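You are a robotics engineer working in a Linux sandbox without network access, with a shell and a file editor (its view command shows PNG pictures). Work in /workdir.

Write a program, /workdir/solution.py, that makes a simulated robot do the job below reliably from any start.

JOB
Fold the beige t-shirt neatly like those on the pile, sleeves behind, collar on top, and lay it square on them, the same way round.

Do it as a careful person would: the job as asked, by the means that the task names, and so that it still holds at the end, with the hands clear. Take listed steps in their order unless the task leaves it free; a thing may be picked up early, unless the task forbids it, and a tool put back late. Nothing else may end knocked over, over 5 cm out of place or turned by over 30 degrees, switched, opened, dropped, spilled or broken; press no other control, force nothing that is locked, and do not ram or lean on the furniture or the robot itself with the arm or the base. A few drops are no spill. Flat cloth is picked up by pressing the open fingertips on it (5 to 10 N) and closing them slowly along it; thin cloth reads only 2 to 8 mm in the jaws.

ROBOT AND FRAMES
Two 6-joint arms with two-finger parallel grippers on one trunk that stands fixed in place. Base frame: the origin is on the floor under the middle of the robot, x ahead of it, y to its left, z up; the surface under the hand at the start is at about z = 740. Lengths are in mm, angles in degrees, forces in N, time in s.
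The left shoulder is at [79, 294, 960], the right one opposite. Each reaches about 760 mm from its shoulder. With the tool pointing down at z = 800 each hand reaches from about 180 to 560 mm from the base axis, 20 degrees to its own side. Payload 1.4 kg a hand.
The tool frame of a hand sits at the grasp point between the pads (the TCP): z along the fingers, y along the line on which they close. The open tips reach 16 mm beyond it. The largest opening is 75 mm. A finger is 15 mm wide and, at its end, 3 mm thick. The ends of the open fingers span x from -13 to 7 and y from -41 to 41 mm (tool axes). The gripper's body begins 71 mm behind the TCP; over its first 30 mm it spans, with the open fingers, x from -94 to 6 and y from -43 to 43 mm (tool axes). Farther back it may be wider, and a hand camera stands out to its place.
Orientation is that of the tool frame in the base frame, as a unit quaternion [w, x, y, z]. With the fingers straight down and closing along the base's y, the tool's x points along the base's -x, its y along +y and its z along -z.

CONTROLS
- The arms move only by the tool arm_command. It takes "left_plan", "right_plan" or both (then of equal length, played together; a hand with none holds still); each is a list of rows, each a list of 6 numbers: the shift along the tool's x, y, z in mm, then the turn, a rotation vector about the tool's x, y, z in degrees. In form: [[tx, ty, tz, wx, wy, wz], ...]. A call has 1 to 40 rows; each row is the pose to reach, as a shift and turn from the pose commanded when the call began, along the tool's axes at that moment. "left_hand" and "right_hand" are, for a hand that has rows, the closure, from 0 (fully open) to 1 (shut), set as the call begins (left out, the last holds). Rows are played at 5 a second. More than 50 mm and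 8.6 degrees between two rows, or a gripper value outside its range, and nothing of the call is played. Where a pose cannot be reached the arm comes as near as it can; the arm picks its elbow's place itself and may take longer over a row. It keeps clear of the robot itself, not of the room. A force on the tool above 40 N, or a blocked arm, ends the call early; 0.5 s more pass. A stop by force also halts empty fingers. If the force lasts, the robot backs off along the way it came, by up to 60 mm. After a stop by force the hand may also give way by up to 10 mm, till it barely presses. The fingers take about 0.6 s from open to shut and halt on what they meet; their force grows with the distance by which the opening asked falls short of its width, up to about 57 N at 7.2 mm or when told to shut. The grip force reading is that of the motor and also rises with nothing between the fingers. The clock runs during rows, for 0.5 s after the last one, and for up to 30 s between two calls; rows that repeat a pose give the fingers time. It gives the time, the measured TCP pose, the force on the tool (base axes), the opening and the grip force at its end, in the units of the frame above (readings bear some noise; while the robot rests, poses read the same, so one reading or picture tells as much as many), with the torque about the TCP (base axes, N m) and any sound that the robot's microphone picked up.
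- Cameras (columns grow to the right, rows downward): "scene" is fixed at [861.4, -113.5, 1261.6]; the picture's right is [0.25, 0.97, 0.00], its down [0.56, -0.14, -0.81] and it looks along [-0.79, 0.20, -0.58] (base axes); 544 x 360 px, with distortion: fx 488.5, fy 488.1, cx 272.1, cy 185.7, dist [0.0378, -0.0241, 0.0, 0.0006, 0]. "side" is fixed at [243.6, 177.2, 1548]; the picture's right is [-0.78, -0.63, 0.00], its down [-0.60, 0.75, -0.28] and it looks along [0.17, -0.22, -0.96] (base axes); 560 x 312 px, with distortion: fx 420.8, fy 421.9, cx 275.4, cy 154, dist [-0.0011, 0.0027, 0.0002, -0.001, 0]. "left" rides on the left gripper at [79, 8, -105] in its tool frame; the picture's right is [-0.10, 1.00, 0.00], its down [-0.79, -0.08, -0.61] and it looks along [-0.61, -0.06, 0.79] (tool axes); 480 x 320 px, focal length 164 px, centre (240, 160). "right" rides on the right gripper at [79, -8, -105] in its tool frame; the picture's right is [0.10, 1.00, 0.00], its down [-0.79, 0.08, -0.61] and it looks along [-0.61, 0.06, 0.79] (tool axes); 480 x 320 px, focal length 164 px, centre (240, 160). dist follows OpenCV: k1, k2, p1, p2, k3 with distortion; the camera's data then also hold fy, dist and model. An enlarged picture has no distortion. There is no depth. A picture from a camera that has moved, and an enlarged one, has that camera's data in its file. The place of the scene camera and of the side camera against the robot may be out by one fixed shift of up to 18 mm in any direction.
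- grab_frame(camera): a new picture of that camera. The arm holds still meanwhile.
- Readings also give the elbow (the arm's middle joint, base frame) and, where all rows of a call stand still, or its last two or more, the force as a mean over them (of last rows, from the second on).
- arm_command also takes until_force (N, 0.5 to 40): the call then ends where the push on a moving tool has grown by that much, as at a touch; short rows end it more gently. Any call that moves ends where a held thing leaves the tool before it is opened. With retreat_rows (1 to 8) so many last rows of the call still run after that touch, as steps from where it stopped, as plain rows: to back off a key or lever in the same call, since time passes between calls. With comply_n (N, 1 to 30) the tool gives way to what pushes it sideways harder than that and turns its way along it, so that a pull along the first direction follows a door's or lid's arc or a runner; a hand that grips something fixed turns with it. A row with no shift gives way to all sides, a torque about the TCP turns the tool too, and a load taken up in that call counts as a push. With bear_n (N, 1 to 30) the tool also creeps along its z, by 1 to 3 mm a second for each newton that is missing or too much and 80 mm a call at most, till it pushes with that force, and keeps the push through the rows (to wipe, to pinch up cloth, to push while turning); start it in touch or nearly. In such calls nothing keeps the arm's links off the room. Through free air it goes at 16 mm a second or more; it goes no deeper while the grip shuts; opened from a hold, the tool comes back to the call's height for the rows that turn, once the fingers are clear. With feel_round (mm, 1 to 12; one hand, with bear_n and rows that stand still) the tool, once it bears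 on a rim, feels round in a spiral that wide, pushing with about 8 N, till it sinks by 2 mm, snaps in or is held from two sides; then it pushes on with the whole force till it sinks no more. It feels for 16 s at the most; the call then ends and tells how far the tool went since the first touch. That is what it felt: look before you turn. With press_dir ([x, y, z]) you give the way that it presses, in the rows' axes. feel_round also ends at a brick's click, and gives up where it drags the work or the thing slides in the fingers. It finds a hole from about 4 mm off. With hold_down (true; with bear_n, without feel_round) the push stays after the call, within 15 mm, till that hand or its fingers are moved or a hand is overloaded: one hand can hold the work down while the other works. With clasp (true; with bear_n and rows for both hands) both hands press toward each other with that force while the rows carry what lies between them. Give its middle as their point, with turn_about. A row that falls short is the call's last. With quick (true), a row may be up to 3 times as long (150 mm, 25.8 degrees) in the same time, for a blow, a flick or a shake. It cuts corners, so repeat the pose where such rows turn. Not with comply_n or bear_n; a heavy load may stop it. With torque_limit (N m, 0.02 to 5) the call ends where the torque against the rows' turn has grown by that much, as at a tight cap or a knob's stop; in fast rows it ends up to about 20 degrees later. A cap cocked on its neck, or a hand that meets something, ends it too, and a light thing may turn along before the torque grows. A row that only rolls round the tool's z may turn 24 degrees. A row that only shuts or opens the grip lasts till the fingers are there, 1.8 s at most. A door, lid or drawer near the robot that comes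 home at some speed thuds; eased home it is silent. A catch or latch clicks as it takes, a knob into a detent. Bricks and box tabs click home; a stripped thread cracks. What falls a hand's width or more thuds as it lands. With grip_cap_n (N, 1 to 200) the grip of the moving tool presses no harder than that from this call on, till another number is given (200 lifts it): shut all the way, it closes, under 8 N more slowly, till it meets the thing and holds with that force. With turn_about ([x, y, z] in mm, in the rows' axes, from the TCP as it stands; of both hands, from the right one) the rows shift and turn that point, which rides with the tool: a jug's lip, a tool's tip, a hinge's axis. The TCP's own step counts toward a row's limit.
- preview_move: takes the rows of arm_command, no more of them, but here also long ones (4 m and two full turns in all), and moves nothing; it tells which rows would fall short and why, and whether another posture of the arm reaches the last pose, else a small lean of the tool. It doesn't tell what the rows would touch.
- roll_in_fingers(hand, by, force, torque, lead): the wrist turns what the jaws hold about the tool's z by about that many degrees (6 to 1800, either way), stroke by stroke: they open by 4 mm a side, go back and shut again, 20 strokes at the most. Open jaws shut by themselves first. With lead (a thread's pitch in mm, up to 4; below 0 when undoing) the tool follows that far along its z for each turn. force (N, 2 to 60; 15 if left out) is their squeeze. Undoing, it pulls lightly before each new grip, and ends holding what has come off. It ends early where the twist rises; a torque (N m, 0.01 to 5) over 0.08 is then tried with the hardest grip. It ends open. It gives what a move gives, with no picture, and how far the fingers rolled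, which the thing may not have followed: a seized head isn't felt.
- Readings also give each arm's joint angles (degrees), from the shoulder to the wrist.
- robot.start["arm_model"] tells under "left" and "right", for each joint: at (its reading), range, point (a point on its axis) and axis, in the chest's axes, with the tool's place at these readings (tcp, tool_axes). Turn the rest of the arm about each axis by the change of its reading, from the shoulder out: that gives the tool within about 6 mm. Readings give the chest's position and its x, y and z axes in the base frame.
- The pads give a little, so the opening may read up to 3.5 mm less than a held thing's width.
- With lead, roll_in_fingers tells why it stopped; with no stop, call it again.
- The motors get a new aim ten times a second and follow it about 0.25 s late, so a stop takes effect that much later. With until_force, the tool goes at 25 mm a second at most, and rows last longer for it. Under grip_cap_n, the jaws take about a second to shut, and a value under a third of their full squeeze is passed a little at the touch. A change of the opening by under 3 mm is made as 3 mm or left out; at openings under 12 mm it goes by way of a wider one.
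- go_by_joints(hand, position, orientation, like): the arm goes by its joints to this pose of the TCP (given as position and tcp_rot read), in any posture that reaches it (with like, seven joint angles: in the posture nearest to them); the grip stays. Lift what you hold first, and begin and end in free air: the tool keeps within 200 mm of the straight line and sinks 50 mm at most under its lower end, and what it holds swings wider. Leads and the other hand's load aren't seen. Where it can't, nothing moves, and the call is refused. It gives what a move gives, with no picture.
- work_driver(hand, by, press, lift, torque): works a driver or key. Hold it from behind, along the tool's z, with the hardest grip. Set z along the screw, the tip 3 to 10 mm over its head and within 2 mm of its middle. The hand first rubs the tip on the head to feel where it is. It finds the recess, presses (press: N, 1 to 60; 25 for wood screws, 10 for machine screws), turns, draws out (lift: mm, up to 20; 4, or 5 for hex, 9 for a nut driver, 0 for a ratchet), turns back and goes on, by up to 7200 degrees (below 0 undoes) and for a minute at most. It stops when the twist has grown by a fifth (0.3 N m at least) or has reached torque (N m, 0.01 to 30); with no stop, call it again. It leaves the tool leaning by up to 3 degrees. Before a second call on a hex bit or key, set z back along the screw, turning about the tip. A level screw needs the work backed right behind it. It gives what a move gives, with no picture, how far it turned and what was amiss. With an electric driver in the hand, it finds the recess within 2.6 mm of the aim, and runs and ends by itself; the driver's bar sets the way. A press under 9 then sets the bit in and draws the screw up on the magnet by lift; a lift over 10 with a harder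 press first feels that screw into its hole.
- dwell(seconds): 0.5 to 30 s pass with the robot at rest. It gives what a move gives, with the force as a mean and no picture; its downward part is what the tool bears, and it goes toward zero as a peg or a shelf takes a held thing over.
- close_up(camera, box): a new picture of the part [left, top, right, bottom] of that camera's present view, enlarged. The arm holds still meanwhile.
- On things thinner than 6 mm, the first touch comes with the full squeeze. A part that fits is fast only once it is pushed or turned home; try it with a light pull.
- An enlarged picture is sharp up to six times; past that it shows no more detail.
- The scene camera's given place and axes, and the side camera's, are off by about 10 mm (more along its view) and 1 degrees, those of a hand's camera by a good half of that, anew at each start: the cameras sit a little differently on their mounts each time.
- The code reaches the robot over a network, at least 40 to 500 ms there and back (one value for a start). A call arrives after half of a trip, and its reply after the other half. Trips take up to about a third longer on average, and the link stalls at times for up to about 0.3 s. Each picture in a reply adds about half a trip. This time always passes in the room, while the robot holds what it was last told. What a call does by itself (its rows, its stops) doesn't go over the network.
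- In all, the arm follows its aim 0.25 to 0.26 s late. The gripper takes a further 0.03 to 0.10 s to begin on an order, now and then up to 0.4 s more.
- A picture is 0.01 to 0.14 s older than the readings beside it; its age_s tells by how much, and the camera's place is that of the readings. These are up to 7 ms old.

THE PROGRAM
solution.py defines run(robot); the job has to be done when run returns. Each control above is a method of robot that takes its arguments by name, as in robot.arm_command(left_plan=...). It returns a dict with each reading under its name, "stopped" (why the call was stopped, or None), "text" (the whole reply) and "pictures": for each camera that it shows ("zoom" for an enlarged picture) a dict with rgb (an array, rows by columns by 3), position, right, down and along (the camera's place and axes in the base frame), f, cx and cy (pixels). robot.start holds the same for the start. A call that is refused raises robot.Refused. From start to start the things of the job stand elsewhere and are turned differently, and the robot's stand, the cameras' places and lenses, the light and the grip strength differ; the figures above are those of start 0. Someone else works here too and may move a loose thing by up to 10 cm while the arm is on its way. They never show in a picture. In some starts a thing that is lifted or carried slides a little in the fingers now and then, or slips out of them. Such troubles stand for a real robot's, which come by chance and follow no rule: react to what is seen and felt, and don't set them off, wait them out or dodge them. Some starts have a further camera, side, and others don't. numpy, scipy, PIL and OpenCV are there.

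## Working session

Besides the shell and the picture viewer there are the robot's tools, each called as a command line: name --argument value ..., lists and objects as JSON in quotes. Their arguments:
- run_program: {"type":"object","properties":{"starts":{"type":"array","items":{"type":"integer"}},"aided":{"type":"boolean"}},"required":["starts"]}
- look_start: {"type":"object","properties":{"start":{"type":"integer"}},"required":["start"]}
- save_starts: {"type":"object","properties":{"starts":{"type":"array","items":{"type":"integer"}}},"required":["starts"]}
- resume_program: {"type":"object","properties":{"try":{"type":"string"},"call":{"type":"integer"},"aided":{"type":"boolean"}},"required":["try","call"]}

Start 0 reads:
t: 0.0
left_position: [342.9, 195.5, 953.2]
left_tcp_rot: [0.004, 0.002, 1.0, -0.008]
left_ft_force: [-0.6, 0.8, 0.2]
left_wrist_torque: [0.02, -0.02, 0.01]
left_grip_width: 74.9
left_gripper_force: 0.0
left_joint angles: [17.4, 15.1, 0.0, 93.4, 70.8, 89.3, 17.2]
left_elbow: [145.0, 273.1, 1215.1]
right_position: [265.9, -60.2, 995.7]
right_tcp_rot: [0.001, -0.001, 1.0, 0.01]
right_ft_force: [-0.1, 0.3, 0.0]
right_wrist_torque: [0.02, 0.0, 0.03]
right_grip_width: 74.9
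right_gripper_force: 0.0
right_joint angles: [43.5, 15.8, 0.0, 83.0, 80.4, 89.3, 43.4]
right_elbow: [126.0, -236.9, 1214.0]
chest position: [-0.1, -0.0, 960.1]
chest axes: [[1.0, 0.0, 0.0], [0.0, 1.0, 0.0], [0.0, 0.0, 1.0]]
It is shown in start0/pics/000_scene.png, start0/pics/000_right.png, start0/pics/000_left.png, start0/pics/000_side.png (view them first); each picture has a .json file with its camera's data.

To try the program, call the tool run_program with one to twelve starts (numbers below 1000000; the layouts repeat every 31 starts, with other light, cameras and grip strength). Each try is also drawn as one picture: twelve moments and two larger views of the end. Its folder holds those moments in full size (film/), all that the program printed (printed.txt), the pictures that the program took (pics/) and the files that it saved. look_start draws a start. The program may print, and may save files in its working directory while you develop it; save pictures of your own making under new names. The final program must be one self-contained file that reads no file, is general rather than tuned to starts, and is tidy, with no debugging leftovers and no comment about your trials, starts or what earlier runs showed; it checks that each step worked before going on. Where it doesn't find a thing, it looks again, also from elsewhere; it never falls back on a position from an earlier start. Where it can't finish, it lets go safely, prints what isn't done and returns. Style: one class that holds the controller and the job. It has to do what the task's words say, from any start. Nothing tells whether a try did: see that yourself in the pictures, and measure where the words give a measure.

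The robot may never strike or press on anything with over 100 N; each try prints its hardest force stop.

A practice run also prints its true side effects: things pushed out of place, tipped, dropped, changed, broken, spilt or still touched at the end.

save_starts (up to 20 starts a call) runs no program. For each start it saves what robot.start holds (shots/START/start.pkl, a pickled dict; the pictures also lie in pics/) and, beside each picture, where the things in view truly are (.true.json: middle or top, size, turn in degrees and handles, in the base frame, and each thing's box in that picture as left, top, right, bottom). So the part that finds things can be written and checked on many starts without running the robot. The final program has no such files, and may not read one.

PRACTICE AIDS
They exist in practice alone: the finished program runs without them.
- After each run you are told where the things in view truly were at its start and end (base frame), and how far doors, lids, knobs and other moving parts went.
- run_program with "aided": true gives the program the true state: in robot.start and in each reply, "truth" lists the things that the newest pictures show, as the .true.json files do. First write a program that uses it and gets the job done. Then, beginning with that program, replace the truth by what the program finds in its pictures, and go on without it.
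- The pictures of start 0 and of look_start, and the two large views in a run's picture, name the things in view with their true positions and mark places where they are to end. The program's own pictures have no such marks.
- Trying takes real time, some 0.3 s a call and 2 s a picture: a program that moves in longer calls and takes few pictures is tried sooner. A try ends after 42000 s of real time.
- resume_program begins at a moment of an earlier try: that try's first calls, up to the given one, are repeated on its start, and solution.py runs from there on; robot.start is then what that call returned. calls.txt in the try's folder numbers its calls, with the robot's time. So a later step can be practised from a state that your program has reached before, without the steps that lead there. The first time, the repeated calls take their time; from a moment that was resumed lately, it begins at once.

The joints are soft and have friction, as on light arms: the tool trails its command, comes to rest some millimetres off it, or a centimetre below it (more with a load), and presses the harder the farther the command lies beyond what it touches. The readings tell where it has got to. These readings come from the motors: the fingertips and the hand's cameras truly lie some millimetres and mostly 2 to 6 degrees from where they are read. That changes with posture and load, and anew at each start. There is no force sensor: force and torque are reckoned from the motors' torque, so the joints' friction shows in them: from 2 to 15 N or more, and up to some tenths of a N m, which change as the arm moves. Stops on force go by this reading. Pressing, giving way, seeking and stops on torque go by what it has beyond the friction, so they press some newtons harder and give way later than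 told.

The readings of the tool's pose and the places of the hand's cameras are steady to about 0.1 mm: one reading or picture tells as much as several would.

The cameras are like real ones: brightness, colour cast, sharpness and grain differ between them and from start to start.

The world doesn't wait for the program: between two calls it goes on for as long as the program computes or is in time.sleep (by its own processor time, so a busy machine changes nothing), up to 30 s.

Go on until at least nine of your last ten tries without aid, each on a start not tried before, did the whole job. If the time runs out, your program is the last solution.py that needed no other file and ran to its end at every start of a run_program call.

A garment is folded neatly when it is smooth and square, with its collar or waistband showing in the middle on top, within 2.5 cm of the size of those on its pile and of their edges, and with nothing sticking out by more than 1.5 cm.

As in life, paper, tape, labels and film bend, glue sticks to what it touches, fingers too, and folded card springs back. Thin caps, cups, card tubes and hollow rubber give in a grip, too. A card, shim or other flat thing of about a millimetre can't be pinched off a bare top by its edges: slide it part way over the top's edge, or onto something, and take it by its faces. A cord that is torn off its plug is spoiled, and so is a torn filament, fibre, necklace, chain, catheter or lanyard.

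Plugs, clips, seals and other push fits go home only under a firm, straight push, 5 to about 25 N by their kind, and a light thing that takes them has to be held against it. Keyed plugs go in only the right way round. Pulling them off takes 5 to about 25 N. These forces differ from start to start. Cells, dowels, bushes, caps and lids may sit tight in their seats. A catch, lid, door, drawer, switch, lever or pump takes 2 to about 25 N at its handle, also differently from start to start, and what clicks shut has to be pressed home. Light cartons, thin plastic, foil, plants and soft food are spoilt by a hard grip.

```bash
cd /workdir; ls -laR . | head -60; cat start0/pics/*.json; nproc; free -g; python3 -V
```

```text
.:
total 16
drwxr-xr-x  4 agent agent 4096 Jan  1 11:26 .
drwxr-xr-x 22 root  root  4096 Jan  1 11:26 ..
drwxr-xr-x  2 agent agent 4096 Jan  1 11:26 pics
drwxr-xr-x  3 agent agent 4096 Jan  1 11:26 start0

./pics:
total 8
drwxr-xr-x 2 agent agent 4096 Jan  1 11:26 .
drwxr-xr-x 4 agent agent 4096 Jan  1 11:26 ..

./start0:
total 12
drwxr-xr-x 3 agent agent 4096 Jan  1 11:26 .
drwxr-xr-x 4 agent agent 4096 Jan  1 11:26 ..
drwxr-xr-x 2 agent agent 4096 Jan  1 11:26 pics

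./start0/pics:
total 980
drwxr-xr-x 2 agent agent   4096 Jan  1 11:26 .
drwxr-xr-x 3 agent agent   4096 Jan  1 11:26 ..
-rw-r--r-- 1 agent agent    193 Jan  1  1970 000_left.json
-rw-r--r-- 1 agent agent 227593 Jan  1  1970 000_left.png
-rw-r--r-- 1 agent agent    195 Jan  1  1970 000_right.json
-rw-r--r-- 1 agent agent 217465 Jan  1  1970 000_right.png
-rw-r--r-- 1 agent agent    270 Jan  1  1970 000_scene.json
-rw-r--r-- 1 agent agent 286564 Jan  1  1970 000_scene.png
-rw-r--r-- 1 agent agent    274 Jan  1  1970 000_side.json
-rw-r--r-- 1 agent agent 239071 Jan  1  1970 000_side.png
{"position": [262.0, 205.0, 1056.5], "right": [0.1, 0.9949, -0.0145], "down": [0.7821, -0.0696, 0.6192], "along": [0.615, -0.0733, -0.7851], "f": 164.1, "cx": 240.0, "cy": 160.0, "age_s": 0.03}{"position": [186.8, -69.9, 1100.0], "right": [-0.1004, 0.9948, 0.0179], "down": [0.7853, 0.0683, 0.6154], "along": [0.611, 0.0758, -0.7881], "f": 164.1, "cx": 240.0, "cy": 160.0, "age_s": 0.034}{"position": [861.4, -113.5, 1261.6], "right": [0.249, 0.9685, 0.0], "down": [0.5628, -0.1447, -0.8138], "along": [-0.7882, 0.2027, -0.5812], "f": 488.5, "cx": 272.1, "cy": 185.7, "fy": 488.1, "dist": [0.0378, -0.0241, 0.0, 0.0006, 0], "model": "radial", "age_s": 0.037}{"position": [243.6, 177.2, 1548.0], "right": [-0.7785, -0.6276, 0.0], "down": [-0.6029, 0.7477, -0.2783], "along": [0.1747, -0.2166, -0.9605], "f": 420.8, "cx": 275.4, "cy": 154.0, "fy": 421.9, "dist": [-0.0011, 0.0027, 0.0002, -0.001, 0], "model": "radial", "age_s": 0.04}2
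               total        used        free      shared  buff/cache   available
Mem:               3           0           3           0           0           3
Swap:              0           0           0
Python 3.13.15
```

View /workdir/start0/pics/000_scene.png

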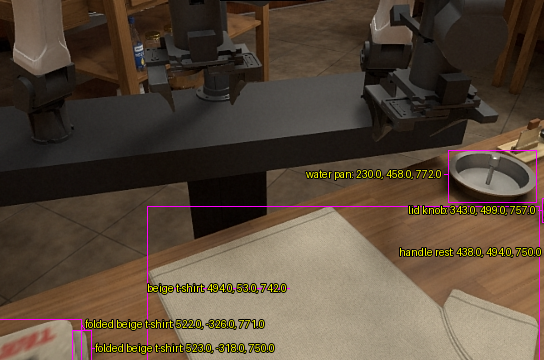

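View /workdir/start0/pics/000_side.png

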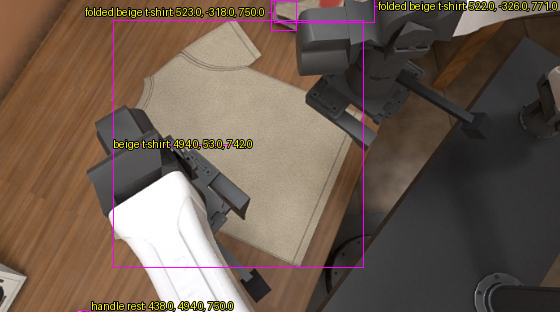

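View /workdir/start0/pics/000_left.png

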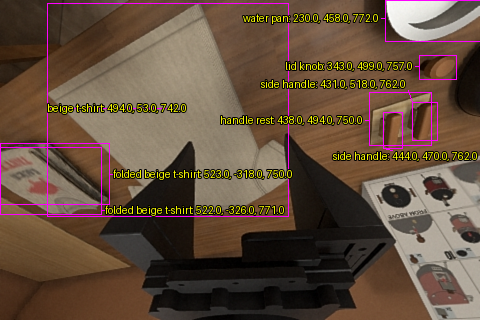

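View /workdir/start0/pics/000_right.png

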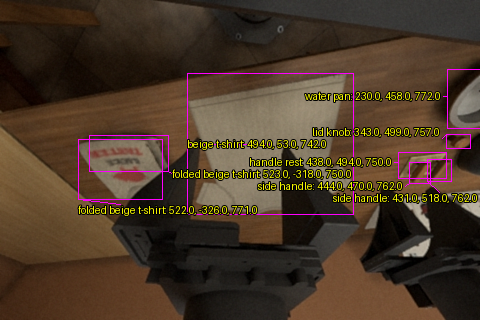

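save_starts --starts '[0,1,2,3,4,5,6,7,8,9,10,11,12,13,14,15]'

```text
shots/0: start.pkl, pics/000_scene.true.json, pics/000_right.true.json, pics/000_left.true.json, pics/000_side.true.json
shots/1: start.pkl, pics/000_scene.true.json, pics/000_right.true.json, pics/000_left.true.json, pics/000_side.true.json
shots/2: start.pkl, pics/000_scene.true.json, pics/000_right.true.json, pics/000_left.true.json, pics/000_side.true.json
shots/3: start.pkl, pics/000_scene.true.json, pics/000_right.true.json, pics/000_left.true.json, pics/000_side.true.json
shots/4: start.pkl, pics/000_scene.true.json, pics/000_right.true.json, pics/000_left.true.json, pics/000_side.true.json
shots/5: start.pkl, pics/000_scene.true.json, pics/000_right.true.json, pics/000_left.true.json, pics/000_side.true.json
shots/6: start.pkl, pics/000_scene.true.json, pics/000_right.true.json, pics/000_left.true.json, pics/000_side.true.json
shots/7: start.pkl, pics/000_scene.true.json, pics/000_right.true.json, pics/000_left.true.json, pics/000_side.true.json
shots/8: start.pkl, pics/000_scene.true.json, pics/000_right.true.json, pics/000_left.true.json, pics/000_side.true.json
shots/9: start.pkl, pics/000_scene.true.json, pics/000_right.true.json, pics/000_left.true.json, pics/000_side.true.json
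shots/10: start.pkl, pics/000_scene.true.json, pics/000_right.true.json, pics/000_left.true.json, pics/000_side.true.json
shots/11: start.pkl, pics/000_scene.true.json, pics/000_right.true.json, pics/000_left.true.json, pics/000_side.true.json
shots/12: start.pkl, pics/000_scene.true.json, pics/000_right.true.json, pics/000_left.true.json, pics/000_side.true.json
shots/13: start.pkl, pics/000_scene.true.json, pics/000_right.true.json, pics/000_left.true.json, pics/000_side.true.json
shots/14: start.pkl, pics/000_scene.true.json, pics/000_right.true.json, pics/000_left.true.json, pics/000_side.true.json
shots/15: start.pkl, pics/000_scene.true.json, pics/000_right.true.json, pics/000_left.true.json, pics/000_side.true.json
```

look_start --start 1

```text
t: 0.0
left_position: [301.0, 252.4, 1006.8]
left_tcp_rot: [-0.006, 0.0, 1.0, 0.007]
left_ft_force: [-0.6, 0.9, -0.2]
left_wrist_torque: [0.02, 0.02, 0.02]
left_grip_width: 74.9
left_gripper_force: 0.0
left_joint angles: [9.9, 4.7, 0.0, 93.8, 82.4, 90.7, 9.8]
left_elbow: [101.2, 293.1, 1223.1]
right_position: [271.1, -51.7, 953.3]
right_tcp_rot: [0.01, -0.002, 1.0, 0.005]
right_ft_force: [-0.4, 0.5, 1.5]
right_wrist_torque: [0.04, 0.01, 0.01]
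right_grip_width: 74.9
right_gripper_force: 0.0
right_joint angles: [44.4, 17.4, 0.0, 90.3, 71.0, 90.4, 44.2]
right_elbow: [130.8, -231.0, 1212.0]
chest position: [-0.2, -0.1, 960.0]
chest axes: [[1.0, 0.0, 0.0], [0.0, 1.0, 0.0], [0.0, 0.0, 1.0]]
pictures: runs/002_start1/pics/000_scene.png, runs/002_start1/pics/000_right.png, runs/002_start1/pics/000_left.png, runs/002_start1/pics/000_side.png
```

```bash
cd /workdir; ls shots/0 shots/0/pics; cat shots/0/pics/000_right.true.json; echo; python3 -c "
import pickle
d=pickle.load(open('shots/0/start.pkl','rb'))
for k,v in d.items():
    if k!='pictures': print(k,':',v)
for k,v in d['pictures'].items(): print(k,{a:(b if a!='rgb' else b.shape) for a,b in v.items()})
"
```

```text
shots/0:
pics
start.pkl

shots/0/pics:
000_left.json
000_left.png
000_left.true.json
000_right.json
000_right.png
000_right.true.json
000_scene.json
000_scene.png
000_scene.true.json
000_side.json
000_side.png
000_side.true.json
{"time_s": 0.0, "things": [{"name": "beige t-shirt", "centre": [494.0, 53.0, 742.0], "corners": [[315.0, -168.0, 742.0], [671.0, -160.0, 743.0], [538.0, 327.0, 743.0], [227.0, 153.0, 742.0]], "top_z": 748.0, "own_corners": [[315.0, -168.0, 742.0], [227.0, 153.0, 742.0], [538.0, 327.0, 743.0], [671.0, -160.0, 743.0]], "lies_open": 1.0, "neck": [690.0, 107.0, 742.0], "box": [187, 73, 353, 214]}, {"name": "side handle", "centre": [444.0, 470.0, 762.0], "size": [16.0, 70.0, 31.0], "yaw": -75.0, "tilt": 0, "foot_top_z": [747.0, 778.0], "box": [409, 162, 430, 183]}, {"name": "water pan", "centre": [230.0, 458.0, 772.0], "size": [147.0, 147.0, 64.0], "yaw": -75.0, "tilt": 0, "foot_top_z": [740.0, 804.0], "box": [447, 69, 480, 128]}, {"name": "lid knob", "centre": [343.0, 499.0, 757.0], "size": [30.0, 30.0, 34.0], "yaw": -75.0, "tilt":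 0, "foot_top_z": [740.0, 774.0], "box": [446, 134, 470, 148]}, {"name": "handle rest", "centre": [438.0, 494.0, 750.0], "size": [90.0, 80.0, 20.0], "yaw": -75.0, "tilt": 0, "foot_top_z": [740.0, 760.0], "box": [398, 152, 446, 178]}, {"name": "side handle", "centre": [431.0, 518.0, 762.0], "size": [16.0, 70.0, 31.0], "yaw": -75.0, "tilt": 0, "foot_top_z": [747.0, 778.0], "box": [427, 159, 451, 181]}, {"name": "folded beige t-shirt", "centre": [522.0, -326.0, 771.0], "size": [189.0, 229.0, 21.0], "yaw": -80.0, "tilt": 0, "foot_top_z": [761.0, 782.0], "box": [78, 139, 162, 199]}, {"name": "folded beige t-shirt", "centre": [523.0, -318.0, 750.0], "size": [189.0, 229.0, 21.0], "yaw": -83.0, "tilt": 0, "foot_top_z": [738.0, 762.0], "box": [89, 135, 168, 171]}]}
stopped : None
text : t: 0.0
left_position: [342.9, 195.5, 953.2]
left_tcp_rot: [0.004, 0.002, 1.0, -0.008]
left_ft_force: [-0.6, 0.8, 0.2]
left_wrist_torque: [0.02, -0.02, 0.01]
left_grip_width: 74.9
left_gripper_force: 0.0
left_joint angles: [17.4, 15.1, 0.0, 93.4, 70.8, 89.3, 17.2]
left_elbow: [145.0, 273.1, 1215.1]
right_position: [265.9, -60.2, 995.7]
right_tcp_rot: [0.001, -0.001, 1.0, 0.01]
right_ft_force: [-0.1, 0.3, 0.0]
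right_wrist_torque: [0.02, 0.0, 0.03]
right_grip_width: 74.9
right_gripper_force: 0.0
right_joint angles: [43.5, 15.8, 0.0, 83.0, 80.4, 89.3, 43.4]
right_elbow: [126.0, -236.9, 1214.0]
chest position: [-0.1, -0.0, 960.1]
chest axes: [[1.0, 0.0, 0.0], [0.0, 1.0, 0.0], [0.0, 0.0, 1.0]]
t : 0.0
left_position : [342.9, 195.5, 953.2]
left_tcp_rot : [0.004, 0.002, 1.0, -0.008]
left_ft_force : [-0.6, 0.8, 0.2]
left_wrist_torque : [0.02, -0.02, 0.01]
left_grip_width : 74.9
left_gripper_force : 0.0
left_joint angles : [17.4, 15.1, 0.0, 93.4, 70.8, 89.3, 17.2]
left_elbow : [145.0, 273.1, 1215.1]
right_position : [265.9, -60.2, 995.7]
right_tcp_rot : [0.001, -0.001, 1.0, 0.01]
right_ft_force : [-0.1, 0.3, 0.0]
right_wrist_torque : [0.02, 0.0, 0.03]
right_grip_width : 74.9
right_gripper_force : 0.0
right_joint angles : [43.5, 15.8, 0.0, 83.0, 80.4, 89.3, 43.4]
right_elbow : [126.0, -236.9, 1214.0]
chest position : [-0.1, -0.0, 960.1]
chest axes : [[1.0, 0.0, 0.0], [0.0, 1.0, 0.0], [0.0, 0.0, 1.0]]
arm_model : {'left': {'at': [17.42, 15.11, 0.0, 93.43, 70.76, 89.29, 17.23], 'range': [[-148.0, 173.0], [-88.0, 118.0], [0.0, 0.0], [2.0, 175.0], [-88.0, 88.0], [2.0, 178.0], [-118.0, 118.0]], 'point': [[60.0, 300.0, -40.9], [79.1, 294.0, 0.0], [79.1, 294.0, 0.0], [144.7, 273.4, 254.9], [384.6, 198.2, 233.9], [423.1, 186.1, 160.4], [385.7, 197.4, 124.6]], 'axis': [[0.0, 0.0, -1.0], [0.2993, 0.9542, 0.0], [0.0, 0.0, 0.0], [0.2993, 0.9542, 0.0], [0.2993, 0.9542, 0.0], [0.9541, -0.2993, 0.0123], [-0.008, 0.0154, 0.9999]], 'slides': [False, False, False, False, False, False, False], 'tcp': [342.8, 195.5, -6.8], 'tool_axes': [[-1.0, 0.0032, -0.0081], [0.0034, 0.9999, -0.0154], [0.008, -0.0154, -0.9999]]}, 'right': {'at': [43.53, 15.76, 0.0, 82.97, 80.43, 89.34, 43.41], 'range': [[-148.0, 173.0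], [-88.0, 118.0], [0.0, 0.0], [2.0, 175.0], [-88.0, 88.0], [2.0, 178.0], [-118.0, 118.0]], 'point': [[60.0, -300.0, -40.9], [74.5, -286.2, 0.0], [74.5, -286.2, 0.0], [126.5, -236.8, 254.1], [308.6, -63.8, 276.2], [338.1, -35.8, 202.8], [309.5, -62.4, 166.9]], 'axis': [[0.0, 0.0, 1.0], [-0.6888, 0.725, 0.0], [0.0, 0.0, 0.0], [-0.6888, 0.725, 0.0], [-0.6888, 0.725, 0.0], [-0.7249, -0.6887, -0.0145], [0.0026, 0.0184, -0.9998]], 'slides': [False, False, False, False, False, False, False], 'tcp': [265.9, -60.1, 35.8], 'tool_axes': [[-1.0, -0.0021, -0.0026], [-0.0022, 0.9998, 0.0184], [0.0026, 0.0184, -0.9998]]}}
scene {'position': array([ 861.4, -113.5, 1261.6]), 'right': array([0.249 , 0.9685, 0.    ]), 'down': array([ 0.5628, -0.1447, -0.8138]), 'along': array([-0.7882,  0.2027, -0.5812]), 'f': 488.5, 'cx': 272.1, 'cy': 185.7, 'fy': 488.1, 'dist': array([ 0.0378, -0.0241,  0.    ,  0.0006,  0.    ]), 'model': 'radial', 'age_s': 0.037, 'rgb': (360, 544, 3)}
right {'position': array([ 186.8,  -69.9, 1100. ]), 'right': array([-0.1004,  0.9948,  0.0179]), 'down': array([0.7853, 0.0683, 0.6154]), 'along': array([ 0.611 ,  0.0758, -0.7881]), 'f': 164.1, 'cx': 240.0, 'cy': 160.0, 'age_s': 0.034, 'rgb': (320, 480, 3)}
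left {'position': array([ 262. ,  205. , 1056.5]), 'right': array([ 0.1   ,  0.9949, -0.0145]), 'down': array([ 0.7821, -0.0696,  0.6192]), 'along': array([ 0.615 , -0.0733, -0.7851]), 'f': 164.1, 'cx': 240.0, 'cy': 160.0, 'age_s': 0.03, 'rgb': (320, 480, 3)}
side {'position': array([ 243.6,  177.2, 1548. ]), 'right': array([-0.7785, -0.6276,  0.    ]), 'down': array([-0.6029,  0.7477, -0.2783]), 'along': array([ 0.1747, -0.2166, -0.9605]), 'f': 420.8, 'cx': 275.4, 'cy': 154.0, 'fy': 421.9, 'dist': array([-0.0011,  0.0027,  0.0002, -0.001 ,  0.    ]), 'model': 'radial', 'age_s': 0.04, 'rgb': (312, 560, 3)}
```

save_starts --starts '[16,17,18,19,20,21,22,23,24,25,26,27,28,29,30]'

```text
shots/16: start.pkl, pics/000_scene.true.json, pics/000_right.true.json, pics/000_left.true.json, pics/000_side.true.json
shots/17: start.pkl, pics/000_scene.true.json, pics/000_right.true.json, pics/000_left.true.json, pics/000_side.true.json
shots/18: start.pkl, pics/000_scene.true.json, pics/000_right.true.json, pics/000_left.true.json, pics/000_side.true.json
shots/19: start.pkl, pics/000_scene.true.json, pics/000_right.true.json, pics/000_left.true.json, pics/000_side.true.json
shots/20: start.pkl, pics/000_scene.true.json, pics/000_right.true.json, pics/000_left.true.json, pics/000_side.true.json
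shots/21: start.pkl, pics/000_scene.true.json, pics/000_right.true.json, pics/000_left.true.json, pics/000_side.true.json
shots/22: start.pkl, pics/000_scene.true.json, pics/000_right.true.json, pics/000_left.true.json, pics/000_side.true.json
shots/23: start.pkl, pics/000_scene.true.json, pics/000_right.true.json, pics/000_left.true.json, pics/000_side.true.json
shots/24: start.pkl, pics/000_scene.true.json, pics/000_right.true.json, pics/000_left.true.json, pics/000_side.true.json
shots/25: start.pkl, pics/000_scene.true.json, pics/000_right.true.json, pics/000_left.true.json, pics/000_side.true.json
shots/26: start.pkl, pics/000_scene.true.json, pics/000_right.true.json, pics/000_left.true.json, pics/000_side.true.json
shots/27: start.pkl, pics/000_scene.true.json, pics/000_right.true.json, pics/000_left.true.json, pics/000_side.true.json
shots/28: start.pkl, pics/000_scene.true.json, pics/000_right.true.json, pics/000_left.true.json, pics/000_side.true.json
shots/29: start.pkl, pics/000_scene.true.json, pics/000_right.true.json, pics/000_left.true.json, pics/000_side.true.json
shots/30: start.pkl, pics/000_scene.true.json, pics/000_right.true.json, pics/000_left.true.json, pics/000_side.true.json
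```

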